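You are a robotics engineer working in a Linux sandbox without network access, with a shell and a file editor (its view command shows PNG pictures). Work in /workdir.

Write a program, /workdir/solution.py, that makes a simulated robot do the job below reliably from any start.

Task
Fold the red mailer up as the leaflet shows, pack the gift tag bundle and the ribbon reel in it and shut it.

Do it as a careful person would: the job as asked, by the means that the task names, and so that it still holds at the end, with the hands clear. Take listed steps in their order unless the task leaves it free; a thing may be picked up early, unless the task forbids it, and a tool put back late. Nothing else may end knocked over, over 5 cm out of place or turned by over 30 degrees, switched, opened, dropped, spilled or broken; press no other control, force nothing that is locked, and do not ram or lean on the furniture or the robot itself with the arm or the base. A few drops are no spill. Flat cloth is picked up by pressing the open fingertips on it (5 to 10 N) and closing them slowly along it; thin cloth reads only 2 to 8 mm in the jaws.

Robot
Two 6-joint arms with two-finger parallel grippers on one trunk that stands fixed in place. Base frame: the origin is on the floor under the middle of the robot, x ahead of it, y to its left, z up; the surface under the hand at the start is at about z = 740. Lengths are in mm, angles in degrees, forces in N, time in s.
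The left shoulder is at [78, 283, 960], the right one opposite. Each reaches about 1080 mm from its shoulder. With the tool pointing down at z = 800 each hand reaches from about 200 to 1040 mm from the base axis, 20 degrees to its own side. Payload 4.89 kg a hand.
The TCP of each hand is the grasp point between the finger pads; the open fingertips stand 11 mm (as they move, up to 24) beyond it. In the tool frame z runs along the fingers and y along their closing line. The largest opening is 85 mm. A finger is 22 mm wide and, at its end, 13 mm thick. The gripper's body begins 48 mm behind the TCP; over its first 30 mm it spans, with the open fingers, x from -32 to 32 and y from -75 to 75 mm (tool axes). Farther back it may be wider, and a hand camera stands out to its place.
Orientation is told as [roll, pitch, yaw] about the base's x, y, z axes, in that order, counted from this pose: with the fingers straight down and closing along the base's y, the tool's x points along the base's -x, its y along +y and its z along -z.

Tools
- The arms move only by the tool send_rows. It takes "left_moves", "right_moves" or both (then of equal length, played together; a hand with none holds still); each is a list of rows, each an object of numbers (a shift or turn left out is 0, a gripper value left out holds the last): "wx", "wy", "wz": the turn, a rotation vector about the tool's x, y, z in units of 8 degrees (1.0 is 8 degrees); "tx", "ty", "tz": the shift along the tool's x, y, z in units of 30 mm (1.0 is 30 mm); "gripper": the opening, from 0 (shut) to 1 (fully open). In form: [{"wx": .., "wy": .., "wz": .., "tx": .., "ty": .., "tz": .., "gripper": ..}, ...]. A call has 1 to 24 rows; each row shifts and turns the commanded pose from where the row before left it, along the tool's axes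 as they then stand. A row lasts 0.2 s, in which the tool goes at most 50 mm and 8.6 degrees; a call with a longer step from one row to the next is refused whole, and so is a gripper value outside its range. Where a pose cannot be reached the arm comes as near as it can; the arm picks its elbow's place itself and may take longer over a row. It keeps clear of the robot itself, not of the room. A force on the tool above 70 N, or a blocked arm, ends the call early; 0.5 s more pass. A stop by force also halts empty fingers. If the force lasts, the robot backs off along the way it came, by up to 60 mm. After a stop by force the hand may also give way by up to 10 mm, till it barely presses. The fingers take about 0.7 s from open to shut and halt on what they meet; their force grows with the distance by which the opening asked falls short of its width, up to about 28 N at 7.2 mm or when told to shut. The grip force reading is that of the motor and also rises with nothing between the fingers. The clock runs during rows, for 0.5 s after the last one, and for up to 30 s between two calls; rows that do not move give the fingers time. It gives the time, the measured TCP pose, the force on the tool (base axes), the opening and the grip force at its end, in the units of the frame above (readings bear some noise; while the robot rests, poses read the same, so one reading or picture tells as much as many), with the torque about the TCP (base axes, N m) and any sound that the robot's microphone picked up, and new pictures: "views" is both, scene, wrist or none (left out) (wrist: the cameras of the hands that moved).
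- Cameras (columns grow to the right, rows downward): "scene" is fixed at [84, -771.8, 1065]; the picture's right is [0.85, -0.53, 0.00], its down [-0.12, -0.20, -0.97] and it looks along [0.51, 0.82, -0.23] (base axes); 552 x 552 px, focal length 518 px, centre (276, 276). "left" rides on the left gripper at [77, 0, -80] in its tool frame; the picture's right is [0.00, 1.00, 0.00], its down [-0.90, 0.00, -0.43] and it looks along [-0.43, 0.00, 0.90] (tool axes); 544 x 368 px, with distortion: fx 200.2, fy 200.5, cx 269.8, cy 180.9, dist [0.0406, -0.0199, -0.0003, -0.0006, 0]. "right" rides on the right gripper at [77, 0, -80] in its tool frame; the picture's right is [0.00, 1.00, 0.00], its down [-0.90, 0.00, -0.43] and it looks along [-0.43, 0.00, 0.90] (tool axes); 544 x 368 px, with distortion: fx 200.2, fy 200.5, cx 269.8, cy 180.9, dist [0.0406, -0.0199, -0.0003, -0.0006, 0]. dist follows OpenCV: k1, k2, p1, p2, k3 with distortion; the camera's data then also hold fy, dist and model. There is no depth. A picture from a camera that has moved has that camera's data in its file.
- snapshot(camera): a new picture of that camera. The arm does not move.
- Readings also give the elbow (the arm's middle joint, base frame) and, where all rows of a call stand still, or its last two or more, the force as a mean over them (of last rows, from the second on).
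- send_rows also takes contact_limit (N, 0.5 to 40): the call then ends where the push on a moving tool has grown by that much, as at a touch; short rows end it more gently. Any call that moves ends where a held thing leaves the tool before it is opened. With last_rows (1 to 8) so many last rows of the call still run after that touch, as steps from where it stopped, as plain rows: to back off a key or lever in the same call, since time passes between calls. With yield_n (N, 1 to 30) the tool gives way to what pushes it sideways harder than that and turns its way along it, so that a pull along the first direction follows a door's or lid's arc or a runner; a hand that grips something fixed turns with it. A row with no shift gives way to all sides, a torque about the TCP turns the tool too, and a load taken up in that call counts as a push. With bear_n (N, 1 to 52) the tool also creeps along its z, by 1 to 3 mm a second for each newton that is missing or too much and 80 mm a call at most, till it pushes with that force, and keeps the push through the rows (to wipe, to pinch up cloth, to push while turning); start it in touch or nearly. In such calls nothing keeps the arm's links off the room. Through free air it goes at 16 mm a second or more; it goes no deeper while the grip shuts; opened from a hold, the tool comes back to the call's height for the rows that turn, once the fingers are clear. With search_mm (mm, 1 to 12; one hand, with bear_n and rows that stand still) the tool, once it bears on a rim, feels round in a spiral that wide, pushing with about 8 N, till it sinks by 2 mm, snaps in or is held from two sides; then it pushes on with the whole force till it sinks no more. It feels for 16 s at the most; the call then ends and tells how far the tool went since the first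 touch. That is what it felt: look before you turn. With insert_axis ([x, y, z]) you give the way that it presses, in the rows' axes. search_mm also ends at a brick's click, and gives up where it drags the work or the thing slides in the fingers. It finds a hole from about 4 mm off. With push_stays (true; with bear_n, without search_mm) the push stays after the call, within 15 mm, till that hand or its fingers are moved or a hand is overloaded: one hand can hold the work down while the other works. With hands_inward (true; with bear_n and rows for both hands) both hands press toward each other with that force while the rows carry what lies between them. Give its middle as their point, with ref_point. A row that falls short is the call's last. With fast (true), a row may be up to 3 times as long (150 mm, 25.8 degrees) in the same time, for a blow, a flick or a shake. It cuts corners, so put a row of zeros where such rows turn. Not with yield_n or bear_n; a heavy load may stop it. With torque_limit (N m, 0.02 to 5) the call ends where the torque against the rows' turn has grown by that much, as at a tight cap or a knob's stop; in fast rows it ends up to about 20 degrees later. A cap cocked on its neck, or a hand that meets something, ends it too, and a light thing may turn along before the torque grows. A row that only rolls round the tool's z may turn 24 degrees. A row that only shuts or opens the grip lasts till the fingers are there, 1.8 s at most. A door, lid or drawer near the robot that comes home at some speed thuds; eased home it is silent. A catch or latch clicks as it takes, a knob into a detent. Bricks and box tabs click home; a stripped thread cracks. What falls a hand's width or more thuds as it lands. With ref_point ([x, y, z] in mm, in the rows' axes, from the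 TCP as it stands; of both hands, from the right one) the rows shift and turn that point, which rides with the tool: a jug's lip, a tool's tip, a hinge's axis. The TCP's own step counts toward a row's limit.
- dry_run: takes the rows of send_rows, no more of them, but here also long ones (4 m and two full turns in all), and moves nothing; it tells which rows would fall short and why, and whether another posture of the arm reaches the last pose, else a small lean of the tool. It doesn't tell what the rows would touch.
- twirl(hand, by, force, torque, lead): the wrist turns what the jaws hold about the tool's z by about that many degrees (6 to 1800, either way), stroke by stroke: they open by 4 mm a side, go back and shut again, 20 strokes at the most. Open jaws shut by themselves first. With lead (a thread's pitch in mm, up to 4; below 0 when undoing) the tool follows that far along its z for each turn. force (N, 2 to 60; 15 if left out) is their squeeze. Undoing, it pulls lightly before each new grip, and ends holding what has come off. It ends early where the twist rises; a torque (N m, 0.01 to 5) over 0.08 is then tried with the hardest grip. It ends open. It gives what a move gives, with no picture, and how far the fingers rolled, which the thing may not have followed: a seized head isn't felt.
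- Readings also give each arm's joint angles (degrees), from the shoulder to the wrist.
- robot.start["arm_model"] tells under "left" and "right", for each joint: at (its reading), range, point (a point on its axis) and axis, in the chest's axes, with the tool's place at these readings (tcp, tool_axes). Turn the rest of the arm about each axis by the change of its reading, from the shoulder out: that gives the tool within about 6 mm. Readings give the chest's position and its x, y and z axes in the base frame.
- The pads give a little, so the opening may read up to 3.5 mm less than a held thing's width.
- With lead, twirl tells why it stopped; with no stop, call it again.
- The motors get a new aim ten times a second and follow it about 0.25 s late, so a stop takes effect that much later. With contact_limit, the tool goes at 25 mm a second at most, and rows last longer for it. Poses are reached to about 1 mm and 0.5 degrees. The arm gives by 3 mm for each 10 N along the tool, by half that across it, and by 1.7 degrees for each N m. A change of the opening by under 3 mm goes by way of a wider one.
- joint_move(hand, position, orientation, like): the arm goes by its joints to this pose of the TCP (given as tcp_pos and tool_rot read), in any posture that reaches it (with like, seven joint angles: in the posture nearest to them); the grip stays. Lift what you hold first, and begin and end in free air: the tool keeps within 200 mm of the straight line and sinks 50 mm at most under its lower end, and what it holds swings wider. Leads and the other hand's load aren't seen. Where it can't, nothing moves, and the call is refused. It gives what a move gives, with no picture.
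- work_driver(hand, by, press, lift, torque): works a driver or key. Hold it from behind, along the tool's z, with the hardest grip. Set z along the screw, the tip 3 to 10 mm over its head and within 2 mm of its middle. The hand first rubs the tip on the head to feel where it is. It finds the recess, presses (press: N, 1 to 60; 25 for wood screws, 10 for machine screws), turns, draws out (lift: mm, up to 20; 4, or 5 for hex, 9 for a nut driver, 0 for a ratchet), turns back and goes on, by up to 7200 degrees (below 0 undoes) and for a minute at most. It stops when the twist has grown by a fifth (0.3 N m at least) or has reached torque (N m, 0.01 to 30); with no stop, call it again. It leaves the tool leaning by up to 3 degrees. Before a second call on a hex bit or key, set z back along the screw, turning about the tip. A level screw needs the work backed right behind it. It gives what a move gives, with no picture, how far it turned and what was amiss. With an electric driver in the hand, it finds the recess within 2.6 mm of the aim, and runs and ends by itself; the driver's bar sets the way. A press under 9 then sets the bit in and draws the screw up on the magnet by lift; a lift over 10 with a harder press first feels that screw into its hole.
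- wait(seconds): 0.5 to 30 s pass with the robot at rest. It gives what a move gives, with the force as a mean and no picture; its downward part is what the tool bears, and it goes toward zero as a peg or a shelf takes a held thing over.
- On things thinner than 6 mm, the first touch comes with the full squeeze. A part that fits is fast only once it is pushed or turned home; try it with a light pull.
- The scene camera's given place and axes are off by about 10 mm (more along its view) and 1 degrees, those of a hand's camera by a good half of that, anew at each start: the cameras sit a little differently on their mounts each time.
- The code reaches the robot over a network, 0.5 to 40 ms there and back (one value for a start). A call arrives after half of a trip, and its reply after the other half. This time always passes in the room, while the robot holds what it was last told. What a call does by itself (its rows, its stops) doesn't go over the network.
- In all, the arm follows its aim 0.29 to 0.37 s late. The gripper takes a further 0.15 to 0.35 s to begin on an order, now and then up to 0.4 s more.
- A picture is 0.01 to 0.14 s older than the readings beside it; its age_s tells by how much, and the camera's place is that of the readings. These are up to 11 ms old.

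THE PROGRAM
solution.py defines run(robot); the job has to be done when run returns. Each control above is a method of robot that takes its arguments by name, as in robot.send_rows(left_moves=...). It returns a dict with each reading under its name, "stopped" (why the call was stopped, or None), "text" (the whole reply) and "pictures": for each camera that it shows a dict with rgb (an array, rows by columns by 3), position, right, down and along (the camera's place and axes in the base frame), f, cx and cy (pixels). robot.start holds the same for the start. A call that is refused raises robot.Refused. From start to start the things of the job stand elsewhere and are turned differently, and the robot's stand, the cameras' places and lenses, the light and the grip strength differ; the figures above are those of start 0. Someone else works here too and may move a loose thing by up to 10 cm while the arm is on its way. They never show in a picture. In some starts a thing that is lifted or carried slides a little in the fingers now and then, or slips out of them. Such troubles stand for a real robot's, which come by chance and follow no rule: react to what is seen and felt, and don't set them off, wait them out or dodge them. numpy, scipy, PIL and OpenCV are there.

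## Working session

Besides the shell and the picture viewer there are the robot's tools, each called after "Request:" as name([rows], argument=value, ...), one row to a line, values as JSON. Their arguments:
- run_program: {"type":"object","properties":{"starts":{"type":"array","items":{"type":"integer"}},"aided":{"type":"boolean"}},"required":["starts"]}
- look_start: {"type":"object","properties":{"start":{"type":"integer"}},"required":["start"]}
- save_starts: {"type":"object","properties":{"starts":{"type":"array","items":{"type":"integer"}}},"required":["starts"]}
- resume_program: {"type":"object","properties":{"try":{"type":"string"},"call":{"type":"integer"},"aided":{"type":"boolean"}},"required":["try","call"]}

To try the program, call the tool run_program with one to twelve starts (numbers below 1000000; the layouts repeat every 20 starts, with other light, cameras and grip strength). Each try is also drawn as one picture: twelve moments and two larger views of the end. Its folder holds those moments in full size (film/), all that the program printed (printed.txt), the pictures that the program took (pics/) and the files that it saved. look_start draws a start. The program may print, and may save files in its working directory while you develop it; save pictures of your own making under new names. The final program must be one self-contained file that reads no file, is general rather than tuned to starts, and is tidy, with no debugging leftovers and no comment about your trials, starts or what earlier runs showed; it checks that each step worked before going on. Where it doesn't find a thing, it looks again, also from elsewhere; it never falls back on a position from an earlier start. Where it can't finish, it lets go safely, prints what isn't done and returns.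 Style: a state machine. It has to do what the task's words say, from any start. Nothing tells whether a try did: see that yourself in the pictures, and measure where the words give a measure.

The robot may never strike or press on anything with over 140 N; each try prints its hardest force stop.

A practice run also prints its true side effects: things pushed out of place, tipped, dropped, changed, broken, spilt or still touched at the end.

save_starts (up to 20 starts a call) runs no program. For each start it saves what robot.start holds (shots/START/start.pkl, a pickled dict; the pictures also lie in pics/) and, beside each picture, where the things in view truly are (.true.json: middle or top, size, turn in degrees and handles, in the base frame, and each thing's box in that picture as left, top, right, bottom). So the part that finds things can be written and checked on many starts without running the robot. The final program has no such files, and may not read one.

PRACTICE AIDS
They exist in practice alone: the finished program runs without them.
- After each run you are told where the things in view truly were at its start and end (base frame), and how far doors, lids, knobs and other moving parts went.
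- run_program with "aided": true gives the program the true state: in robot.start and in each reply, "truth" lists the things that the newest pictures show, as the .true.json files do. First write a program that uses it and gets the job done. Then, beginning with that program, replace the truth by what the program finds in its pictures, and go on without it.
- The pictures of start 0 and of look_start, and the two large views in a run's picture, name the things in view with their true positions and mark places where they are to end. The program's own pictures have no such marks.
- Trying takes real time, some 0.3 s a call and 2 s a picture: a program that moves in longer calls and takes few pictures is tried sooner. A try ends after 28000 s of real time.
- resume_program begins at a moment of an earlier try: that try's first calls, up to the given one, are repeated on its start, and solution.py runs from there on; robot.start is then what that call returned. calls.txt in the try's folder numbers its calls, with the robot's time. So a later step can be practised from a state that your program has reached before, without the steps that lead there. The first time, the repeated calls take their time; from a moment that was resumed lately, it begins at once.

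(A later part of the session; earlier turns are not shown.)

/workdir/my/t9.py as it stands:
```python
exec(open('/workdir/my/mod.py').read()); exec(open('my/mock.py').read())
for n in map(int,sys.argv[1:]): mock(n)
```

```bash
cd /workdir; time (python3 my/t9.py 8 1 7 > /tmp/m1.txt 2>&1 & python3 my/t9.py 5 3 12 > /tmp/m2.txt 2>&1; wait); cat /tmp/m1.txt /tmp/m2.txt | cut -c1-600
```

```text
8 (459, -51, -72)  reel>[432, -292] bundle>[400, 296] | 
1 (554, -49, -155)  reel>[416, -284] bundle>[644, 244] | 
7 (718, 35, -174)  bundle>[708, 296] | 
5 (514, -97, -88)  bundle>[452, 296] | 
3 (682, -59, -132)  bundle>[640, 296] | 
12 (420, 60, -35)  bundle>[392, 344] | 
real	1m21.772s
user	2m30.049s
sys	0m6.502s
```

Request:
run_program(starts=[64,68,92,80,85,91,93,95,96,97,99,87], aided=true)

```text
start 64: the program ran to its end; ended at 814 s after 354 calls; force stops 0; side effects: none; picture: runs/058_start64/film.png
truly, at the start (base frame, mm): red mailer middle [585.0, 80.0, 741.0], turned -175.0 degrees; gift tag bundle middle [512.0, 331.0, 748.0], turned 113.0 degrees; red mailer inside top [585.0, 76.0, 742.0], turned -175.0 degrees; ribbon reel middle [665.0, -334.0, 749.0], turned -73.0 degrees; red mailer tuck flap middle [606.0, -152.0, 741.0], turned to -0.0 degrees (shut 90.0, open 0.0); red mailer lid middle [599.0, -77.0, 741.0], turned to -0.0 degrees (shut 90.0, open 0.0); red mailer right lid wing middle [506.0, -86.0, 741.0], turned to 0.0 degrees (shut 90.0, open 0.0); red mailer left lid wing middle [692.0, -70.0, 741.0], turned to 0.0 degrees (shut 90.0, open 0.0); red mailer left front ear middle [678.0, 167.0, 741.0], turned to -0.0 degrees (shut 90.0, open 0.0); red mailer back wall middle [592.0, 1.0, 741.0], turned to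 -0.0 degrees (shut 90.0, open 0.0); red mailer front wall middle [578.0, 159.0, 741.0], turned to 0.0 degrees (shut 90.0, open 0.0); red mailer right back ear middle [491.0, -6.0, 741.0], turned to 0.0 degrees (shut 90.0, open 0.0); red mailer left wall top middle [724.0, 93.0, 741.0], turned to -0.0 degrees (shut 90.0, open 0.0); red mailer left outer wall middle [694.0, 90.0, 741.0], turned to -0.0 degrees (shut 90.0, open 0.0); red mailer left back ear middle [692.0, 12.0, 741.0], turned to 0.0 degrees (shut 90.0, open 0.0); red mailer left inner wall middle [754.0, 96.0, 741.0], turned to -0.0 degrees (shut 90.0, open 0.0)
truly, at the end (base frame, mm): red mailer middle [516.0, -3.0, 741.0], turned -90.0 degrees; gift tag bundle middle [517.0, 17.0, 759.0], turned -176.0 degrees; ribbon reel middle [539.0, -30.0, 751.0], turned -77.0 degrees; red mailer tuck flap middle [481.0, -3.0, 871.0], turned to 68.3 degrees (shut 90.0, open 0.0); red mailer left lid wing middle [518.0, 68.0, 826.0], turned to 94.1 degrees (shut 90.0, open 0.0); red mailer lid middle [535.0, -3.0, 838.0], turned to 35.9 degrees (shut 90.0, open 0.0); red mailer left wall top middle [516.0, 76.0, 798.0], turned to 86.5 degrees (shut 90.0, open 0.0); red mailer right lid wing middle [518.0, -74.0, 826.0], turned to 94.7 degrees (shut 90.0, open 0.0); red mailer left outer wall middle [516.0, 78.0, 770.0], turned to 89.5 degrees (shut 90.0, open 0.0); red mailer left inner wall middle [516.0, 73.0, 771.0], turned to 92.8 degrees (shut 90.0, open 0.0); red mailer left front ear middle [485.0, 76.0, 769.0], turned to 89.6 degrees (shut 90.0, open 0.0); red mailer right wall top middle [516.0, -82.0, 798.0], turned to 86.1 degrees (shut 90.0, open 0.0); red mailer front wall middle [463.0, -3.0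, 769.0], turned to 86.0 degrees (shut 90.0, open 0.0); red mailer right front ear middle [485.0, -81.0, 769.0], turned to 89.4 degrees (shut 90.0, open 0.0); red mailer right inner wall middle [516.0, -79.0, 771.0], turned to 93.1 degrees (shut 90.0, open 0.0); red mailer right outer wall middle [516.0, -84.0, 770.0], turned to 89.5 degrees (shut 90.0, open 0.0)
truly, parts that move: red mailer tuck flap turns from 90 (shut) to 0 (open) degrees: -0 at the start, -0.2 to 113.2 on the way, 68.3 at the end; red mailer lid turns from 90 (shut) to 0 (open) degrees: -0 at the start, -26.9 to 65.3 on the way, 35.9 at the end; red mailer right lid wing turns from 90 (shut) to 0 (open) degrees: 0 at the start, 0 to 161.4 on the way, 94.7 at the end; red mailer left lid wing turns from 90 (shut) to 0 (open) degrees: 0 at the start, 0 to 159.9 on the way, 94.1 at the end; red mailer left front ear turns from 90 (shut) to 0 (open) degrees: -0 at the start, -13.8 to 159.9 on the way, 89.6 at the end; red mailer back wall turns from 90 (shut) to 0 (open) degrees: -0 at the start, -0.1 to 105.8 on the way, 91.1 at the end; red mailer front wall turns from 90 (shut) to 0 (open) degrees: 0 at the start, 0 to 146.5 on the way, 86 at the end; red mailer right back ear turns from 90 (shut) to 0 (open) degrees: 0 at the start, -11.4 to 152.3 on the way, 89.4 at the end
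Not done: tuck_flap and the steps after it.

start 68: the program ran to its end; ended at 885 s after 384 calls; force stops 0; side effects: none; picture: runs/058_start68/film.png
truly, at the start (base frame, mm): red mailer middle [459.0, -51.0, 741.0], turned -72.0 degrees; gift tag bundle middle [399.0, 186.0, 748.0], turned -179.0 degrees; red mailer inside top [463.0, -49.0, 742.0], turned -72.0 degrees; ribbon reel middle [448.0, -265.0, 749.0], turned 156.0 degrees; red mailer left lid wing middle [582.0, 87.0, 741.0], turned to 0.0 degrees (shut 90.0, open 0.0); red mailer left back ear middle [503.0, 69.0, 741.0], turned to 0.0 degrees (shut 90.0, open 0.0); red mailer left inner wall middle [408.0, 112.0, 741.0], turned to -0.0 degrees (shut 90.0, open 0.0); red mailer left wall top middle [417.0, 83.0, 741.0], turned to -0.0 degrees (shut 90.0, open 0.0); red mailer left outer wall middle [426.0, 54.0, 741.0], turned to -0.0 degrees (shut 90.0, open 0.0); red mailer lid middle [610.0, -2.0, 741.0], turned to -0.0 degrees (shut 90.0, open 0.0); red mailer tuck flap middle [681.0, 20.0, 741.0], turned to -0.0 degrees (shut 90.0, open 0.0); red mailer back wall middle [535.0, -26.0, 741.0], turned to -0.0 degrees (shut 90.0, open 0.0); red mailer right inner wall middle [511.0, -213.0, 741.0], turned to -0.0 degrees (shut 90.0, open 0.0); red mailer right wall top middle [502.0, -184.0, 741.0], turned to -0.0 degrees (shut 90.0, open 0.0); red mailer left front ear middle [355.0, 22.0, 741.0], turned to -0.0 degrees (shut 90.0, open 0.0); red mailer right outer wall middle [493.0, -155.0, 741.0], turned to -0.0 degrees (shut 90.0, open 0.0)
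truly, at the end (base frame, mm): red mailer middle [461.0, 1.0, 741.0], turned -89.0 degrees; gift tag bundle middle [471.0, 14.0, 750.0], turned -179.0 degrees; red mailer tuck flap middle [414.0, 1.0, 864.0], turned to 34.7 degrees (shut 90.0, open 0.0); red mailer left lid wing middle [463.0, 72.0, 814.0], turned to 95.0 degrees (shut 90.0, open 0.0); red mailer left wall top middle [461.0, 80.0, 798.0], turned to 86.1 degrees (shut 90.0, open 0.0); red mailer lid middle [478.0, 1.0, 830.0], turned to 53.8 degrees (shut 90.0, open 0.0); red mailer right lid wing middle [464.0, -70.0, 814.0], turned to 92.7 degrees (shut 90.0, open 0.0); red mailer left front ear middle [430.0, 80.0, 769.0], turned to 89.4 degrees (shut 90.0, open 0.0); red mailer left outer wall middle [461.0, 82.0, 770.0], turned to 89.5 degrees (shut 90.0, open 0.0); red mailer left inner wall middle [461.0, 77.0, 771.0], turned to 93.1 degrees (shut 90.0, open 0.0); red mailer right wall top middle [462.0, -78.0, 798.0], turned to 87.2 degrees (shut 90.0, open 0.0); red mailer front wall middle [409.0, 1.0, 769.0], turned to 86.2 degrees (shut 90.0, open 0.0); red mailer right front ear middle [432.0, -78.0, 769.0], turned to 89.4 degrees (shut 90.0, open 0.0); red mailer right inner wall middle [462.0, -75.0, 770.0], turned to 92.0 degrees (shut 90.0, open 0.0); red mailer right outer wall middle [462.0, -80.0, 770.0], turned to 89.5 degrees (shut 90.0, open 0.0); red mailer back wall middle [514.0, 2.0, 770.0], turned to 86.4 degrees (shut 90.0, open 0.0)
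truly, parts that move: red mailer left lid wing turns from 90 (shut) to 0 (open) degrees: 0 at the start, 0 to 161.5 on the way, 95 at the end; red mailer left back ear turns from 90 (shut) to 0 (open) degrees: 0 at the start, -9.8 to 152 on the way, 89.4 at the end; red mailer left inner wall turns from 90 (shut) to 0 (open) degrees: -0 at the start, -0 to 155.9 on the way, 93.1 at the end; red mailer left wall top turns from 90 (shut) to 0 (open) degrees: -0 at the start, -1.1 to 88.1 on the way, 86.1 at the end; red mailer left outer wall turns from 90 (shut) to 0 (open) degrees: -0 at the start, -3.5 to 90.5 on the way, 89.5 at the end; red mailer lid turns from 90 (shut) to 0 (open) degrees: -0 at the start, -0.9 to 87.9 on the way, 53.8 at the end; red mailer tuck flap turns from 90 (shut) to 0 (open) degrees: -0 at the start, -0.4 to 63.4 on the way, 34.7 at the end; red mailer back wall turns from 90 (shut) to 0 (open) degrees: -0 at the start, -0.1 to 103.1 on the way, 86.4 at the end
Not done: tuck_flap and the steps after it.

start 92: the program ran to its end; ended at 914 s after 393 calls; force stops 0; side effects: none; picture: runs/058_start92/film.png
truly, at the start (base frame, mm): red mailer middle [420.0, 60.0, 741.0], turned -35.0 degrees; gift tag bundle middle [369.0, 268.0, 748.0], turned 59.0 degrees; red mailer inside top [423.0, 63.0, 742.0], turned -35.0 degrees; ribbon reel middle [432.0, -340.0, 749.0], turned -25.0 degrees; red mailer tuck flap middle [553.0, 252.0, 741.0], turned to -0.0 degrees (shut 90.0, open 0.0); red mailer right front ear middle [459.0, -61.0, 741.0], turned to -0.0 degrees (shut 90.0, open 0.0); red mailer right inner wall middle [561.0, -37.0, 741.0], turned to -0.0 degrees (shut 90.0, open 0.0); red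 mailer lid middle [510.0, 190.0, 741.0], turned to -0.0 degrees (shut 90.0, open 0.0); red mailer right wall top middle [536.0, -20.0, 741.0], turned to -0.0 degrees (shut 90.0, open 0.0); red mailer right lid wing middle [588.0, 137.0, 741.0], turned to 0.0 degrees (shut 90.0, open 0.0); red mailer right outer wall middle [511.0, -2.0, 741.0], turned to -0.0 degrees (shut 90.0, open 0.0); red mailer left lid wing middle [434.0, 244.0, 741.0], turned to 0.0 degrees (shut 90.0, open 0.0); red mailer front wall middle [375.0, -5.0, 741.0], turned to 0.0 degrees (shut 90.0, open 0.0); red mailer back wall middle [466.0, 125.0, 741.0], turned to -0.0 degrees (shut 90.0, open 0.0); red mailer right back ear middle [547.0, 67.0, 741.0], turned to 0.0 degrees (shut 90.0, open 0.0); red mailer left back ear middle [382.0, 181.0, 741.0], turned to 0.0 degrees (shut 90.0, open 0.0)
truly, at the end (base frame, mm): red mailer middle [419.0, 7.0, 741.0], turned -91.0 degrees; gift tag bundle middle [423.0, 16.0, 750.0], turned 0.0 degrees; ribbon reel middle [441.0, -37.0, 751.0], turned -28.0 degrees; red mailer tuck flap middle [382.0, 8.0, 869.0], turned to 67.0 degrees (shut 90.0, open 0.0); red mailer left lid wing middle [423.0, 79.0, 825.0], turned to 91.4 degrees (shut 90.0, open 0.0); red mailer lid middle [438.0, 7.0, 837.0], turned to 37.5 degrees (shut 90.0, open 0.0); red mailer left wall top middle [421.0, 86.0, 798.0], turned to 86.3 degrees (shut 90.0, open 0.0); red mailer right lid wing middle [419.0, -64.0, 825.0], turned to 93.3 degrees (shut 90.0, open 0.0); red mailer left outer wall middle [421.0, 88.0, 770.0], turned to 89.5 degrees (shut 90.0, open 0.0); red mailer left inner wall middle [421.0, 83.0, 771.0], turned to 93.0 degrees (shut 90.0, open 0.0);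 red mailer left front ear middle [391.0, 86.0, 769.0], turned to 89.7 degrees (shut 90.0, open 0.0); red mailer right wall top middle [417.0, -72.0, 798.0], turned to 86.5 degrees (shut 90.0, open 0.0); red mailer front wall middle [366.0, 8.0, 769.0], turned to 85.9 degrees (shut 90.0, open 0.0); red mailer right inner wall middle [417.0, -69.0, 771.0], turned to 92.8 degrees (shut 90.0, open 0.0); red mailer right outer wall middle [417.0, -74.0, 770.0], turned to 89.5 degrees (shut 90.0, open 0.0)
truly, parts that move: red mailer tuck flap turns from 90 (shut) to 0 (open) degrees: -0 at the start, -0.8 to 110.6 on the way, 67 at the end; red mailer right front ear turns from 90 (shut) to 0 (open) degrees: -0 at the start, -14.6 to 160.6 on the way, 89.4 at the end; red mailer right inner wall turns from 90 (shut) to 0 (open) degrees: -0 at the start, -0 to 155.9 on the way, 92.8 at the end; red mailer lid turns from 90 (shut) to 0 (open) degrees: -0 at the start, -28.5 to 67.3 on the way, 37.5 at the end; red mailer right wall top turns from 90 (shut) to 0 (open) degrees: -0 at the start, -0.1 to 88.9 on the way, 86.5 at the end; red mailer right lid wing turns from 90 (shut) to 0 (open) degrees: 0 at the start, 0 to 159.6 on the way, 93.3 at the end; red mailer right outer wall turns from 90 (shut) to 0 (open) degrees: -0 at the start, -0 to 90.4 on the way, 89.5 at the end; red mailer left lid wing turns from 90 (shut) to 0 (open) degrees: 0 at the start, 0 to 155.5 on the way, 91.4 at the end
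crease_flap: the card is not between the fingers
Not done: tuck_flap and the steps after it.

start 80: the program ran to its end; ended at 1083 s after 475 calls; force stops 0; side effects: none; picture: runs/058_start80/film.png
truly, at the start (base frame, mm): red mailer middle [680.0, 227.0, 742.0], turned -99.0 degrees; gift tag bundle middle [520.0, 401.0, 748.0], turned 109.0 degrees; red mailer inside top [684.0, 227.0, 743.0], turned -99.0 degrees; ribbon reel middle [642.0, -355.0, 749.0], turned 62.0 degrees; red mailer left front ear middle [618.0, 338.0, 742.0], turned to -0.0 degrees (shut 90.0, open 0.0); red mailer right inner wall middle [654.0, 59.0, 742.0], turned to -0.0 degrees (shut 90.0, open 0.0); red mailer right wall top middle [659.0, 89.0, 742.0], turned to -0.0 degrees (shut 90.0, open 0.0); red mailer front wall middle [602.0, 239.0, 741.0], turned to 0.0 degrees (shut 90.0, open 0.0); red mailer right outer wall middle [663.0, 119.0, 742.0], turned to -0.0 degrees (shut 90.0, open 0.0); red mailer left wall top middle [701.0, 366.0, 742.0], turned to -0.0 degrees (shut 90.0, open 0.0); red mailer left outer wall middle [697.0, 335.0, 742.0], turned to -0.0 degrees (shut 90.0, open 0.0); red mailer left inner wall middle [706.0, 396.0, 742.0], turned to -0.0 degrees (shut 90.0, open 0.0); red mailer right back ear middle [742.0, 116.0, 742.0], turned to -0.0 degrees (shut 90.0, open 0.0); red mailer right front ear middle [588.0, 140.0, 741.0], turned to 0.1 degrees (shut 90.0, open 0.0); red mailer right lid wing middle [823.0, 111.0, 743.0], turned to -0.0 degrees (shut 90.0, open 0.0); red mailer left back ear middle [772.0, 315.0, 743.0], turned to 0.0 degrees (shut 90.0, open 0.0)
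truly, at the end (base frame, mm): red mailer middle [573.0, -1.0, 741.0], turned -96.0 degrees; ribbon reel middle [588.0, -45.0, 751.0], turned 58.0 degrees; red mailer right lid wing middle [561.0, -71.0, 808.0], turned to 94.8 degrees (shut 90.0, open 0.0); red mailer tuck flap middle [514.0, 5.0, 852.0], turned to 33.3 degrees (shut 90.0, open 0.0); red mailer right wall top middle [564.0, -80.0, 798.0], turned to 86.5 degrees (shut 90.0, open 0.0); red mailer lid middle [581.0, -2.0, 825.0], turned to 55.5 degrees (shut 90.0, open 0.0); red mailer left lid wing middle [575.0, 69.0, 808.0], turned to 95.2 degrees (shut 90.0, open 0.0); red mailer left wall top middle [581.0, 77.0, 798.0], turned to 86.5 degrees (shut 90.0, open 0.0); red mailer right outer wall middle [564.0, -82.0, 770.0], turned to 89.5 degrees (shut 90.0, open 0.0); red mailer right inner wall middle [565.0, -77.0, 771.0], turned to 92.7 degrees (shut 90.0, open 0.0); red mailer left outer wall middle [581.0, 79.0, 770.0], turned to 89.5 degrees (shut 90.0, open 0.0); red mailer back wall middle [623.0, -7.0, 770.0], turned to 91.3 degrees (shut 90.0, open 0.0); red mailer front wall middle [523.0, 4.0, 769.0], turned to 91.3 degrees (shut 90.0, open 0.0); mailer leaflet middle [987.0, 43.0, 873.0], turned -99.0 degrees
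truly, parts that move: red mailer left front ear turns from 90 (shut) to 0 (open) degrees: -0 at the start, -13.4 to 158 on the way, 89.7 at the end; red mailer right inner wall turns from 90 (shut) to 0 (open) degrees: -0 at the start, -0 to 156 on the way, 92.7 at the end; red mailer right wall top turns from 90 (shut) to 0 (open) degrees: -0 at the start, -0.1 to 89.3 on the way, 86.5 at the end; red mailer front wall turns from 90 (shut) to 0 (open) degrees: 0 at the start, -0.1 to 146 on the way, 91.3 at the end; red mailer right outer wall turns from 90 (shut) to 0 (open) degrees: -0 at the start, -0 to 90.4 on the way, 89.5 at the end; red mailer left wall top turns from 90 (shut) to 0 (open) degrees: -0 at the start, -1.1 to 88.4 on the way, 86.5 at the end; red mailer left outer wall turns from 90 (shut) to 0 (open) degrees: -0 at the start, -2.7 to 90.5 on the way, 89.5 at the end; red mailer left inner wall turns from 90 (shut) to 0 (open) degrees: -0 at the start, -0 to 156 on the way, 92.8 at the end
crease_flap: the arm was stopped: stopped in row 18 (right hand): the arm was blocked; the commanded pose is now the measured one
place: the card is not between the fingers
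crease_flap: the card is not between the fingers
crease_flap: the card is not between the fingers
crease_flap: the card is not between the fingers
Not done: crease_flap and the steps after it.

start 85: the program ran to its end; ended at 410 s after 194 calls; force stops 0; side effects: none; picture: runs/058_start85/film.png
truly, at the start (base frame, mm): red mailer middle [515.0, -97.0, 741.0], turned -88.0 degrees; gift tag bundle middle [454.0, 215.0, 748.0], turned -24.0 degrees; red mailer inside top [519.0, -96.0, 742.0], turned -88.0 degrees; ribbon reel middle [391.0, -355.0, 749.0], turned 78.0 degrees; red mailer left inner wall middle [508.0, 74.0, 741.0], turned to 0.3 degrees (shut 90.0, open 0.0); red mailer left wall top middle [509.0, 44.0, 741.0], turned to 0.2 degrees (shut 90.0, open 0.0); red mailer left outer wall middle [510.0, 13.0, 742.0], turned to -0.7 degrees (shut 90.0, open 0.0); red mailer left back ear middle [588.0, 7.0, 742.0], turned to -0.0 degrees (shut 90.0, open 0.0); red mailer left lid wing middle [670.0, 4.0, 742.0], turned to -0.0 degrees (shut 90.0, open 0.0); red mailer left front ear middle [433.0, 1.0, 742.0], turned to -0.0 degrees (shut 90.0, open 0.0); red mailer right inner wall middle [522.0, -267.0, 741.0], turned to 0.0 degrees (shut 90.0, open 0.0); red mailer right back ear middle [597.0, -194.0, 741.0], turned to 0.4 degrees (shut 90.0, open 0.0); red mailer right wall top middle [521.0, -237.0, 741.0], turned to 0.0 degrees (shut 90.0, open 0.0); red mailer right lid wing middle [678.0, -184.0, 741.0], turned to -0.0 degrees (shut 90.0, open 0.0); red mailer back wall middle [594.0, -93.0, 741.0], turned to -0.0 degrees (shut 90.0, open 0.0); red mailer right outer wall middle [519.0, -206.0, 741.0],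 turned to 0.3 degrees (shut 90.0, open 0.0)
truly, at the end (base frame, mm): red mailer middle [550.0, -122.0, 741.0], turned -76.0 degrees; gift tag bundle middle [455.0, 296.0, 748.0], turned 0.0 degrees; red mailer inside top [554.0, -121.0, 742.0], turned -76.0 degrees; ribbon reel middle [437.0, -392.0, 749.0], turned -30.0 degrees; red mailer right front ear middle [502.0, -238.0, 755.0], turned to -0.4 degrees (shut 90.0, open 0.0); red mailer left lid wing middle [682.0, 7.0, 742.0], turned to -0.0 degrees (shut 90.0, open 0.0); red mailer right wall top middle [584.0, -258.0, 741.0], turned to -0.0 degrees (shut 90.0, open 0.0); red mailer right outer wall middle [576.0, -229.0, 741.0], turned to 0.2 degrees (shut 90.0, open 0.0); red mailer left back ear middle [602.0, -6.0, 741.0], turned to 0.0 degrees (shut 90.0, open 0.0); red mailer right inner wall middle [591.0, -288.0, 741.0], turned to 0.0 degrees (shut 90.0, open 0.0); red mailer front wall middle [477.0, -140.0, 756.0], turned to 32.2 degrees (shut 90.0, open 0.0); red mailer lid middle [703.0, -85.0, 742.0], turned to 1.0 degrees (shut 90.0, open 0.0); red mailer back wall middle [627.0, -103.0, 741.0], turned to 0.3 degrees (shut 90.0, open 0.0); red mailer right back ear middle [650.0, -201.0, 741.0], turned to 0.3 degrees (shut 90.0, open 0.0); red mailer left outer wall middle [524.0, -16.0, 741.0], turned to 0.0 degrees (shut 90.0, open 0.0); red mailer left wall top middle [517.0, 14.0, 741.0], turned to 0.1 degrees (shut 90.0, open 0.0)
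truly, parts that move: red mailer left inner wall turns from 90 (shut) to 0 (open) degrees: 0.3 at the start, 0.2 to 0.3 on the way, 0.2 at the end; red mailer left wall top turns from 90 (shut) to 0 (open) degrees: 0.2 at the start, 0.1 to 0.2 on the way, 0.1 at the end; red mailer left outer wall turns from 90 (shut) to 0 (open) degrees: -0.7 at the start, -0.7 to 0.1 on the way, 0 at the end; red mailer left back ear turns from 90 (shut) to 0 (open) degrees: -0 at the start, -0 to -0 on the way, 0 at the end; red mailer left lid wing turns from 90 (shut) to 0 (open) degrees: -0 at the start, -0 to -0 on the way, -0 at the end; red mailer left front ear turns from 90 (shut) to 0 (open) degrees: -0 at the start, -8.1 to -0 on the way, -0.4 at the end; red mailer right inner wall turns from 90 (shut) to 0 (open) degrees: 0 at the start, 0 to 0.1 on the way, 0 at the end; red mailer right back ear turns from 90 (shut) to 0 (open) degrees: 0.4 at the start, 0.3 to 0.4 on the way, 0.3 at the end
free_mailer: the mailer has been moved
free_mailer: the arm was stopped: left hand out of reach, approached as far as the arm can: row 1 (row 1: the arm can't take that pose from this postu
free_mailer: the card is not between the fingers
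free_mailer: the card is not between the fingers
free_mailer: the card is not between the fingers
Not done: free_mailer and the steps after it.

start 91: the program ran to its end; ended at 933 s after 409 calls; force stops 0; side effects: none; picture: runs/058_start91/film.png
truly, at the start (base frame, mm): red mailer middle [485.0, -163.0, 741.0], turned -96.0 degrees; gift tag bundle middle [565.0, 97.0, 748.0], turned -63.0 degrees; red mailer inside top [489.0, -164.0, 742.0], turned -96.0 degrees; ribbon reel middle [396.0, -442.0, 749.0], turned 45.0 degrees; snow card middle [558.0, -740.0, 796.0], turned -90.0 degrees; mountain card middle [606.0, -740.0, 796.0], turned -90.0 degrees; village card middle [510.0, -740.0, 796.0], turned -90.0 degrees; backing card middle [654.0, -740.0, 796.0], turned -90.0 degrees; card holder middle [582.0, -740.0, 754.0], turned -90.0 degrees; red mailer left inner wall middle [502.0, 6.0, 741.0], turned to -0.0 degrees (shut 90.0, open 0.0); red mailer left lid wing middle [652.0, -86.0, 741.0], turned to 0.0 degrees (shut 90.0, open 0.0); red mailer left back ear middle [572.0, -71.0, 741.0], turned to 0.0 degrees (shut 90.0, open 0.0); red mailer left wall top middle [499.0, -24.0, 741.0], turned to -0.0 degrees (shut 90.0, open 0.0); red mailer left outer wall middle [496.0, -54.0, 741.0], turned to -0.0 degrees (shut 90.0, open 0.0); mailer leaflet middle [878.0, -104.0, 873.0], turned -91.0 degrees; frame lid middle [395.0, -740.0, 753.0], turned -90.0 degrees
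truly, at the end (base frame, mm): red mailer middle [419.0, -2.0, 741.0], turned -91.0 degrees; gift tag bundle middle [422.0, 9.0, 750.0], turned 0.0 degrees; red mailer inside top [423.0, -2.0, 742.0], turned -91.0 degrees; ribbon reel middle [438.0, -46.0, 751.0], turned 170.0 degrees; red mailer tuck flap middle [382.0, -1.0, 870.0], turned to 65.0 degrees (shut 90.0, open 0.0); red mailer left lid wing middle [422.0, 70.0, 825.0], turned to 92.4 degrees (shut 90.0, open 0.0); red mailer lid middle [438.0, -2.0, 837.0], turned to 37.0 degrees (shut 90.0, open 0.0); red mailer left wall top middle [420.0, 77.0, 798.0], turned to 86.4 degrees (shut 90.0, open 0.0); red mailer left outer wall middle [420.0, 79.0, 770.0], turned to 89.5 degrees (shut 90.0, open 0.0); red mailer left inner wall middle [420.0, 74.0, 771.0], turned to 92.9 degrees (shut 90.0, open 0.0); red mailer left front ear middle [390.0, 77.0, 769.0], turned to 89.6 degrees (shut 90.0, open 0.0); red mailer right wall top middle [418.0, -81.0, 798.0], turned to 85.5 degrees (shut 90.0, open 0.0); red mailer front wall middle [366.0, -1.0, 769.0], turned to 85.8 degrees (shut 90.0, open 0.0); red mailer right front ear middle [387.0, -80.0, 769.0], turned to 89.4 degrees (shut 90.0, open 0.0); red mailer right inner wall middle [418.0, -78.0, 771.0], turned to 93.7 degrees (shut 90.0, open 0.0); red mailer back wall middle [469.0, -3.0, 770.0], turned to 91.3 degrees (shut 90.0, open 0.0)
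truly, parts that move: red mailer left inner wall turns from 90 (shut) to 0 (open) degrees: -0 at the start, -0 to 156 on the way, 92.9 at the end; red mailer left lid wing turns from 90 (shut) to 0 (open) degrees: 0 at the start, 0 to 157.1 on the way, 92.4 at the end; red mailer left back ear turns from 90 (shut) to 0 (open) degrees: 0 at the start, -15 to 148.2 on the way, 89.5 at the end; red mailer left wall top turns from 90 (shut) to 0 (open) degrees: -0 at the start, -1 to 88.2 on the way, 86.4 at the end; red mailer left outer wall turns from 90 (shut) to 0 (open) degrees: -0 at the start, -0.1 to 90.5 on the way, 89.5 at the end; red mailer back wall turns from 90 (shut) to 0 (open) degrees: -0 at the start, -0.1 to 107 on the way, 91.3 at the end; red mailer right outer wall turns from 90 (shut) to 0 (open) degrees: -0 at the start, -0 to 90.5 on the way, 89.5 at the end; red mailer front wall turns from 90 (shut) to 0 (open) degrees: 0 at the start, 0 to 146.1 on the way, 85.8 at the end
crease_flap: the card is not between the fingers
crease_flap: the card is not between the fingers
Not done: tuck_flap and the steps after it.

start 93: the program ran to its end; ended at 905 s after 377 calls; force stops 0; side effects: none; picture: runs/058_start93/film.png
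truly, at the start (base frame, mm): red mailer middle [589.0, -82.0, 741.0], turned -153.0 degrees; gift tag bundle middle [493.0, 79.0, 748.0], turned -149.0 degrees; red mailer inside top [591.0, -85.0, 742.0], turned -153.0 degrees; ribbon reel middle [558.0, -414.0, 749.0], turned 150.0 degrees; red mailer left front ear middle [644.0, 33.0, 741.0], turned to -0.0 degrees (shut 90.0, open 0.0); red mailer front wall middle [554.0, -11.0, 741.0], turned to 0.0 degrees (shut 90.0, open 0.0); red mailer left outer wall middle [687.0, -32.0, 741.0], turned to -0.0 degrees (shut 90.0, open 0.0); red mailer left wall top middle [715.0, -18.0, 741.0], turned to -0.0 degrees (shut 90.0, open 0.0); red mailer left inner wall middle [741.0, -5.0, 741.0], turned to -0.0 degrees (shut 90.0, open 0.0); red mailer right front ear middle [464.0, -57.0, 741.0], turned to -0.0 degrees (shut 90.0, open 0.0); mailer leaflet middle [888.0, 18.0, 873.0], turned -77.0 degrees; red mailer left back ear middle [714.0, -106.0, 741.0], turned to 0.0 degrees (shut 90.0, open 0.0); red mailer right lid wing middle [577.0, -266.0, 741.0], turned to 0.0 degrees (shut 90.0, open 0.0); red mailer right outer wall middle [492.0, -131.0, 741.0], turned to -0.0 degrees (shut 90.0, open 0.0); red mailer tuck flap middle [694.0, -290.0, 741.0], turned to -0.0 degrees (shut 90.0, open 0.0); red mailer back wall middle [625.0, -153.0, 741.0], turned to -0.0 degrees (shut 90.0, open 0.0)
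truly, at the end (base frame, mm): red mailer right wall top middle [463.0, -100.0, 798.0], turned to 86.4 degrees (shut 90.0, open 0.0); red mailer left wall top middle [462.0, 58.0, 798.0], turned to 86.6 degrees (shut 90.0, open 0.0); red mailer right lid wing middle [465.0, -92.0, 775.0], turned to 94.1 degrees (shut 90.0, open 0.0); red mailer right outer wall middle [463.0, -102.0, 770.0], turned to 89.5 degrees (shut 90.0, open 0.0); red mailer right inner wall middle [463.0, -97.0, 771.0], turned to 92.8 degrees (shut 90.0, open 0.0); red mailer lid middle [465.0, -21.0, 796.0], turned to 93.5 degrees (shut 90.0, open 0.0); red mailer left lid wing middle [465.0, 50.0, 775.0], turned to 93.3 degrees (shut 90.0, open 0.0); red mailer left outer wall middle [462.0, 60.0, 770.0], turned to 89.5 degrees (shut 90.0, open 0.0); red mailer left inner wall middle [462.0, 55.0, 771.0], turned to 92.7 degrees (shut 90.0, open 0.0); red mailer back wall middle [514.0, -21.0, 770.0], turned to 88.8 degrees (shut 90.0, open 0.0); red mailer front wall middle [412.0, -21.0, 769.0], turned to 91.2 degrees (shut 90.0, open 0.0); red mailer tuck flap middle [415.0, -21.0, 768.0], turned to 85.8 degrees (shut 90.0, open 0.0); mailer leaflet middle [888.0, 18.0, 873.0], turned -77.0 degrees
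truly, parts that move: red mailer left front ear turns from 90 (shut) to 0 (open) degrees: -0 at the start, -11.6 to 162.9 on the way, 90 at the end; red mailer front wall turns from 90 (shut) to 0 (open) degrees: 0 at the start, 0 to 143.5 on the way, 91.2 at the end; red mailer left outer wall turns from 90 (shut) to 0 (open) degrees: -0 at the start, -1.4 to 90.5 on the way, 89.5 at the end; red mailer left wall top turns from 90 (shut) to 0 (open) degrees: -0 at the start, -1 to 88.3 on the way, 86.6 at the end; red mailer left inner wall turns from 90 (shut) to 0 (open) degrees: -0 at the start, -0 to 156 on the way, 92.7 at the end; red mailer right front ear turns from 90 (shut) to 0 (open) degrees: -0 at the start, -11.6 to 160.7 on the way, 89.5 at the end; red mailer left back ear turns from 90 (shut) to 0 (open) degrees: 0 at the start, -17.6 to 152 on the way, 89.4 at the end; red mailer right lid wing turns from 90 (shut) to 0 (open) degrees: 0 at the start, 0 to 160 on the way, 94.1 at the end
The mailer is packed and shut.

start 95: the program ran to its end; ended at 904 s after 400 calls; force stops 0; side effects: none; picture: runs/058_start95/film.png
truly, at the start (base frame, mm): red mailer middle [592.0, 114.0, 741.0], turned -73.0 degrees; gift tag bundle middle [399.0, 152.0, 748.0], turned 99.0 degrees; red mailer inside top [595.0, 115.0, 742.0], turned -73.0 degrees; ribbon reel middle [552.0, -259.0, 749.0], turned -157.0 degrees; red mailer right inner wall middle [641.0, -49.0, 741.0], turned to 0.0 degrees (shut 90.0, open 0.0); red mailer right front ear middle [546.0, -4.0, 741.0], turned to -0.0 degrees (shut 90.0, open 0.0); red mailer right wall top middle [632.0, -20.0, 741.0], turned to 0.0 degrees (shut 90.0, open 0.0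); red mailer left wall top middle [551.0, 249.0, 741.0], turned to 0.0 degrees (shut 90.0, open 0.0); red mailer left inner wall middle [543.0, 277.0, 741.0], turned to 0.0 degrees (shut 90.0, open 0.0); red mailer left front ear middle [488.0, 188.0, 741.0], turned to 0.0 degrees (shut 90.0, open 0.0); red mailer left outer wall middle [560.0, 219.0, 741.0], turned to -0.0 degrees (shut 90.0, open 0.0); red mailer right outer wall middle [623.0, 9.0, 741.0], turned to 0.0 degrees (shut 90.0, open 0.0); red mailer left back ear middle [637.0, 233.0, 741.0], turned to 0.0 degrees (shut 90.0, open 0.0); red mailer front wall middle [516.0, 91.0, 741.0], turned to -0.0 degrees (shut 90.0, open 0.0); mailer leaflet middle [862.0, -136.0, 873.0], turned -102.0 degrees; red mailer right back ear middle [695.0, 40.0, 741.0], turned to 0.0 degrees (shut 90.0, open 0.0)
truly, at the end (base frame, mm): red mailer middle [444.0, 0.0, 741.0], turned -90.0 degrees; gift tag bundle middle [447.0, 14.0, 750.0], turned 180.0 degrees; ribbon reel middle [465.0, -42.0, 751.0], turned -152.0 degrees; red mailer tuck flap middle [409.0, 0.0, 870.0], turned to 67.8 degrees (shut 90.0, open 0.0); red mailer left lid wing middle [446.0, 71.0, 825.0], turned to 95.3 degrees (shut 90.0, open 0.0); red mailer lid middle [464.0, 0.0, 837.0], turned to 36.5 degrees (shut 90.0, open 0.0); red mailer left wall top middle [445.0, 79.0, 798.0], turned to 86.2 degrees (shut 90.0, open 0.0); red mailer right lid wing middle [446.0, -71.0, 825.0], turned to 93.8 degrees (shut 90.0, open 0.0); red mailer left outer wall middle [445.0, 81.0, 770.0], turned to 89.5 degrees (shut 90.0, open 0.0); red mailer left inner wall middle [445.0, 76.0, 771.0], turned to 93.0 degrees (shut 90.0, open 0.0); red mailer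 left front ear middle [414.0, 79.0, 769.0], turned to 89.7 degrees (shut 90.0, open 0.0); red mailer right wall top middle [444.0, -79.0, 798.0], turned to 86.1 degrees (shut 90.0, open 0.0); red mailer front wall middle [391.0, 0.0, 769.0], turned to 85.6 degrees (shut 90.0, open 0.0); red mailer right front ear middle [413.0, -78.0, 769.0], turned to 89.4 degrees (shut 90.0, open 0.0); red mailer right inner wall middle [444.0, -76.0, 771.0], turned to 93.1 degrees (shut 90.0, open 0.0)
truly, parts that move: red mailer right inner wall turns from 90 (shut) to 0 (open) degrees: 0 at the start, 0 to 155.9 on the way, 93.1 at the end; red mailer right front ear turns from 90 (shut) to 0 (open) degrees: -0 at the start, -12.1 to 156.9 on the way, 89.4 at the end; red mailer right wall top turns from 90 (shut) to 0 (open) degrees: 0 at the start, 0 to 88.5 on the way, 86.1 at the end; red mailer left wall top turns from 90 (shut) to 0 (open) degrees: 0 at the start, -1.1 to 88 on the way, 86.2 at the end; red mailer left inner wall turns from 90 (shut) to 0 (open) degrees: 0 at the start, 0 to 155.9 on the way, 93 at the end; red mailer left front ear turns from 90 (shut) to 0 (open) degrees: 0 at the start, -12.1 to 157.4 on the way, 89.7 at the end; red mailer left outer wall turns from 90 (shut) to 0 (open) degrees: -0 at the start, -0.3 to 90.5 on the way, 89.5 at the end; red mailer right outer wall turns from 90 (shut) to 0 (open) degrees: 0 at the start, 0 to 90.5 on the way, 89.5 at the end
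crease_flap: the card is not between the fingers
Not done: tuck_flap and the steps after it.

start 96: the program ran to its end; ended at 959 s after 432 calls; force stops 1, the hardest at 70 N; side effects: none; picture: runs/058_start96/film.png
truly, at the start (base frame, mm): red mailer middle [563.0, -152.0, 741.0], turned -59.0 degrees; gift tag bundle middle [638.0, 242.0, 748.0], turned -118.0 degrees; red mailer inside top [567.0, -150.0, 742.0], turned -59.0 degrees; ribbon reel middle [517.0, -448.0, 749.0], turned -131.0 degrees; red mailer left inner wall middle [475.0, -6.0, 741.0], turned to -0.0 degrees (shut 90.0, open 0.0); red mailer right front ear middle [549.0, -278.0, 741.0], turned to -0.0 degrees (shut 90.0, open 0.0); red mailer left back ear middle [578.0, -25.0, 741.0], turned to 0.0 degrees (shut 90.0, open 0.0); red mailer left lid wing middle [650.0, 11.0, 741.0], turned to 0.0 degrees (shut 90.0, open 0.0); red mailer left wall top middle [490.0, -32.0, 741.0], turned to -0.0 degrees (shut 90.0, open 0.0); red mailer left outer wall middle [506.0, -58.0, 741.0], turned to -0.0 degrees (shut 90.0, open 0.0); red mailer right wall top middle [637.0, -271.0, 741.0], turned to -0.0 degrees (shut 90.0, open 0.0); red mailer right inner wall middle [652.0, -297.0, 741.0], turned to -0.0 degrees (shut 90.0, open 0.0); red mailer right outer wall middle [620.0, -245.0, 741.0], turned to -0.0 degrees (shut 90.0, open 0.0); red mailer front wall middle [496.0, -193.0, 741.0], turned to 0.0 degrees (shut 90.0, open 0.0); red mailer lid middle [698.0, -69.0, 741.0], turned to -0.0 degrees (shut 90.0, open 0.0); red mailer back wall middle [631.0, -110.0, 741.0], turned to -0.0 degrees (shut 90.0, open 0.0)
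truly, at the end (base frame, mm): red mailer middle [531.0, -17.0, 741.0], turned -94.0 degrees; ribbon reel middle [543.0, -36.0, 751.0], turned -134.0 degrees; red mailer right lid wing middle [522.0, -87.0, 808.0], turned to 94.8 degrees (shut 90.0, open 0.0); red mailer tuck flap middle [472.0, -13.0, 856.0], turned to 24.7 degrees (shut 90.0, open 0.0); red mailer right wall top middle [526.0, -95.0, 798.0], turned to 84.8 degrees (shut 90.0, open 0.0); red mailer lid middle [539.0, -17.0, 825.0], turned to 55.7 degrees (shut 90.0, open 0.0); red mailer left lid wing middle [531.0, 54.0, 808.0], turned to 96.1 degrees (shut 90.0, open 0.0); red mailer left wall top middle [536.0, 62.0, 798.0], turned to 86.2 degrees (shut 90.0, open 0.0); red mailer right outer wall middle [526.0, -98.0, 770.0], turned to 89.6 degrees (shut 90.0, open 0.0); red mailer right inner wall middle [526.0, -93.0, 771.0], turned to 94.4 degrees (shut 90.0, open 0.0); red mailer left outer wall middle [536.0, 64.0, 770.0], turned to 89.5 degrees (shut 90.0, open 0.0); red mailer back wall middle [581.0, -20.0, 770.0], turned to 91.3 degrees (shut 90.0, open 0.0); red mailer front wall middle [481.0, -14.0, 769.0], turned to 91.3 degrees (shut 90.0, open 0.0); mailer leaflet middle [1007.0, 35.0, 873.0], turned -89.0 degrees
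truly, parts that move: red mailer left inner wall turns from 90 (shut) to 0 (open) degrees: -0 at the start, -0 to 155.9 on the way, 93.1 at the end; red mailer right front ear turns from 90 (shut) to 0 (open) degrees: -0 at the start, -9.1 to 157.1 on the way, 89.5 at the end; red mailer left back ear turns from 90 (shut) to 0 (open) degrees: 0 at the start, -16.5 to 150.5 on the way, 89.5 at the end; red mailer left lid wing turns from 90 (shut) to 0 (open) degrees: 0 at the start, 0 to 163.8 on the way, 96.1 at the end; red mailer left wall top turns from 90 (shut) to 0 (open) degrees: -0 at the start, -1 to 88.3 on the way, 86.2 at the end; red mailer left outer wall turns from 90 (shut) to 0 (open) degrees: -0 at the start, -0.9 to 90.4 on the way, 89.5 at the end; red mailer right wall top turns from 90 (shut) to 0 (open) degrees: -0 at the start, -0.1 to 87.7 on the way, 84.8 at the end; red mailer right inner wall turns from 90 (shut) to 0 (open) degrees: -0 at the start, -0.1 to 156 on the way, 94.4 at the end
fold_front: the arm was stopped: stopped in row 20 (left hand): the force on the tool passed its limit at 70 N (the readings are from after the stop);
crease_flap: the arm was stopped: right hand out of reach, approached as far as the arm can: row 17 (row 17: joint 4 at its end (1 is at the shoulder)
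place: the card is not between the fingers
place: the card is not between the fingers
place: the mailer has been moved
Not done: place and the steps after it.

start 97: the program ran to its end; ended at 850 s after 360 calls; force stops 0; side effects: none; picture: runs/058_start97/film.png
truly, at the start (base frame, mm): red mailer middle [630.0, -1.0, 741.0], turned -81.0 degrees; gift tag bundle middle [768.0, 221.0, 748.0], turned 44.0 degrees; red mailer inside top [634.0, -1.0, 742.0], turned -81.0 degrees; ribbon reel middle [583.0, -249.0, 749.0], turned 157.0 degrees; red mailer left inner wall middle [604.0, 167.0, 741.0], turned to -0.0 degrees (shut 90.0, open 0.0); red mailer left wall top middle [609.0, 137.0, 741.0], turned to -0.0 degrees (shut 90.0, open 0.0); red mailer right inner wall middle [655.0, -170.0, 741.0], turned to -0.0 degrees (shut 90.0, open 0.0); red mailer left outer wall middle [613.0, 107.0, 741.0], turned to -0.0 degrees (shut 90.0, open 0.0); red mailer left front ear middle [538.0, 86.0, 741.0], turned to -0.0 degrees (shut 90.0, open 0.0); red mailer right wall top middle [651.0, -140.0, 741.0], turned to -0.0 degrees (shut 90.0, open 0.0); red mailer left back ear middle [691.0, 110.0, 741.0], turned to 0.0 degrees (shut 90.0, open 0.0); red mailer right outer wall middle [646.0, -110.0, 741.0], turned to -0.0 degrees (shut 90.0, open 0.0); red mailer right front ear middle [568.0, -112.0, 741.0], turned to -0.0 degrees (shut 90.0, open 0.0); red mailer right back ear middle [722.0, -89.0, 741.0], turned to 0.0 degrees (shut 90.0, open 0.0); red mailer left lid wing middle [773.0, 115.0, 741.0], turned to 0.0 degrees (shut 90.0, open 0.0); red mailer front wall middle [551.0, -13.0, 741.0], turned to 0.0 degrees (shut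 90.0, open 0.0)
truly, at the end (base frame, mm): red mailer middle [571.0, 3.0, 741.0], turned -93.0 degrees; gift tag bundle middle [576.0, 15.0, 750.0], turned 1.0 degrees; ribbon reel middle [589.0, -38.0, 751.0], turned 151.0 degrees; red mailer tuck flap middle [535.0, 5.0, 870.0], turned to 67.2 degrees (shut 90.0, open 0.0); red mailer left lid wing middle [577.0, 75.0, 826.0], turned to 92.6 degrees (shut 90.0, open 0.0); red mailer lid middle [590.0, 2.0, 838.0], turned to 36.6 degrees (shut 90.0, open 0.0); red mailer left wall top middle [575.0, 82.0, 798.0], turned to 86.3 degrees (shut 90.0, open 0.0); red mailer right lid wing middle [569.0, -68.0, 826.0], turned to 93.7 degrees (shut 90.0, open 0.0); red mailer left outer wall middle [575.0, 84.0, 770.0], turned to 89.5 degrees (shut 90.0, open 0.0); red mailer left inner wall middle [575.0, 79.0, 771.0], turned to 92.9 degrees (shut 90.0, open 0.0); red mailer left front ear middle [544.0, 84.0, 769.0], turned to 89.4 degrees (shut 90.0, open 0.0); red mailer right wall top middle [567.0, -75.0, 798.0], turned to 85.4 degrees (shut 90.0, open 0.0); red mailer front wall middle [518.0, 6.0, 769.0], turned to 86.2 degrees (shut 90.0, open 0.0); red mailer right front ear middle [536.0, -73.0, 769.0], turned to 89.4 degrees (shut 90.0, open 0.0); red mailer right inner wall middle [567.0, -72.0, 771.0], turned to 93.9 degrees (shut 90.0, open 0.0); red mailer right outer wall middle [567.0, -77.0, 770.0], turned to 89.5 degrees (shut 90.0, open 0.0)
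truly, parts that move: red mailer left inner wall turns from 90 (shut) to 0 (open) degrees: -0 at the start, -0 to 156 on the way, 92.9 at the end; red mailer left wall top turns from 90 (shut) to 0 (open) degrees: -0 at the start, -1 to 88.1 on the way, 86.3 at the end; red mailer right inner wall turns from 90 (shut) to 0 (open) degrees: -0 at the start, -0 to 155.9 on the way, 93.9 at the end; red mailer left outer wall turns from 90 (shut) to 0 (open) degrees: -0 at the start, -0.5 to 90.5 on the way, 89.5 at the end; red mailer left front ear turns from 90 (shut) to 0 (open) degrees: -0 at the start, -14.9 to 157.3 on the way, 89.4 at the end; red mailer right wall top turns from 90 (shut) to 0 (open) degrees: -0 at the start, -0 to 87.7 on the way, 85.4 at the end; red mailer left back ear turns from 90 (shut) to 0 (open) degrees: 0 at the start, -20.2 to 147.8 on the way, 89.5 at the end; red mailer right outer wall turns from 90 (shut) to 0 (open) degrees: -0 at the start, -0 to 90.5 on the way, 89.5 at the end
Not done: tuck_flap and the steps after it.

start 99: the program ran to its end; ended at 817 s after 340 calls; force stops 0; side effects: none; picture: runs/058_start99/film.png
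truly, at the start (base frame, mm): red mailer middle [547.0, 45.0, 741.0], turned 152.0 degrees; gift tag bundle middle [497.0, 334.0, 748.0], turned -139.0 degrees; red mailer inside top [545.0, 41.0, 742.0], turned 152.0 degrees; ribbon reel middle [624.0, -136.0, 749.0], turned -169.0 degrees; red mailer left lid wing middle [555.0, -140.0, 741.0], turned to 0.0 degrees (shut 90.0, open 0.0); red mailer left back ear middle [600.0, -71.0, 741.0], turned to 0.0 degrees (shut 90.0, open 0.0); red mailer left inner wall middle [698.0, -35.0, 741.0], turned to -0.0 degrees (shut 90.0, open 0.0); red mailer front wall middle [584.0, 115.0, 741.0], turned to 0.0 degrees (shut 90.0, open 0.0); red mailer left wall top middle [671.0, -21.0, 741.0], turned to -0.0 degrees (shut 90.0, open 0.0); red mailer lid middle [473.0, -95.0, 741.0], turned to -0.0 degrees (shut 90.0, open 0.0); red mailer tuck flap middle [438.0, -161.0, 741.0], turned to -0.0 degrees (shut 90.0, open 0.0); red mailer left outer wall middle [644.0, -7.0, 741.0], turned to -0.0 degrees (shut 90.0, open 0.0); red mailer right front ear middle [495.0, 161.0, 741.0], turned to -0.0 degrees (shut 90.0, open 0.0); red mailer left front ear middle [673.0, 66.0, 741.0], turned to -0.0 degrees (shut 90.0, open 0.0); red mailer back wall middle [510.0, -26.0, 741.0], turned to -0.0 degrees (shut 90.0, open 0.0); mailer leaflet middle [894.0, -2.0, 873.0], turned -98.0 degrees
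truly, at the end (base frame, mm): red mailer right wall top middle [463.0, -75.0, 798.0], turned to 86.5 degrees (shut 90.0, open 0.0); red mailer left wall top middle [465.0, 82.0, 798.0], turned to 86.2 degrees (shut 90.0, open 0.0); red mailer right lid wing middle [463.0, -67.0, 775.0], turned to 94.1 degrees (shut 90.0, open 0.0); red mailer right outer wall middle [463.0, -77.0, 770.0], turned to 89.5 degrees (shut 90.0, open 0.0); red mailer right inner wall middle [463.0, -72.0, 771.0], turned to 92.7 degrees (shut 90.0, open 0.0); red mailer lid middle [464.0, 4.0, 796.0], turned to 91.0 degrees (shut 90.0, open 0.0); red mailer left lid wing middle [465.0, 74.0, 775.0], turned to 95.8 degrees (shut 90.0, open 0.0); red mailer left outer wall middle [465.0, 85.0, 770.0], turned to 89.5 degrees (shut 90.0, open 0.0); red mailer left inner wall middle [465.0, 79.0, 771.0], turned to 93.1 degrees (shut 90.0, open 0.0); red mailer back wall middle [515.0, 3.0, 770.0], turned to 91.3 degrees (shut 90.0, open 0.0); red mailer front wall middle [413.0, 4.0, 769.0], turned to 88.8 degrees (shut 90.0, open 0.0); red mailer tuck flap middle [415.0, 4.0, 768.0], turned to 88.6 degrees (shut 90.0, open 0.0); mailer leaflet middle [894.0, -2.0, 873.0], turned -98.0 degrees
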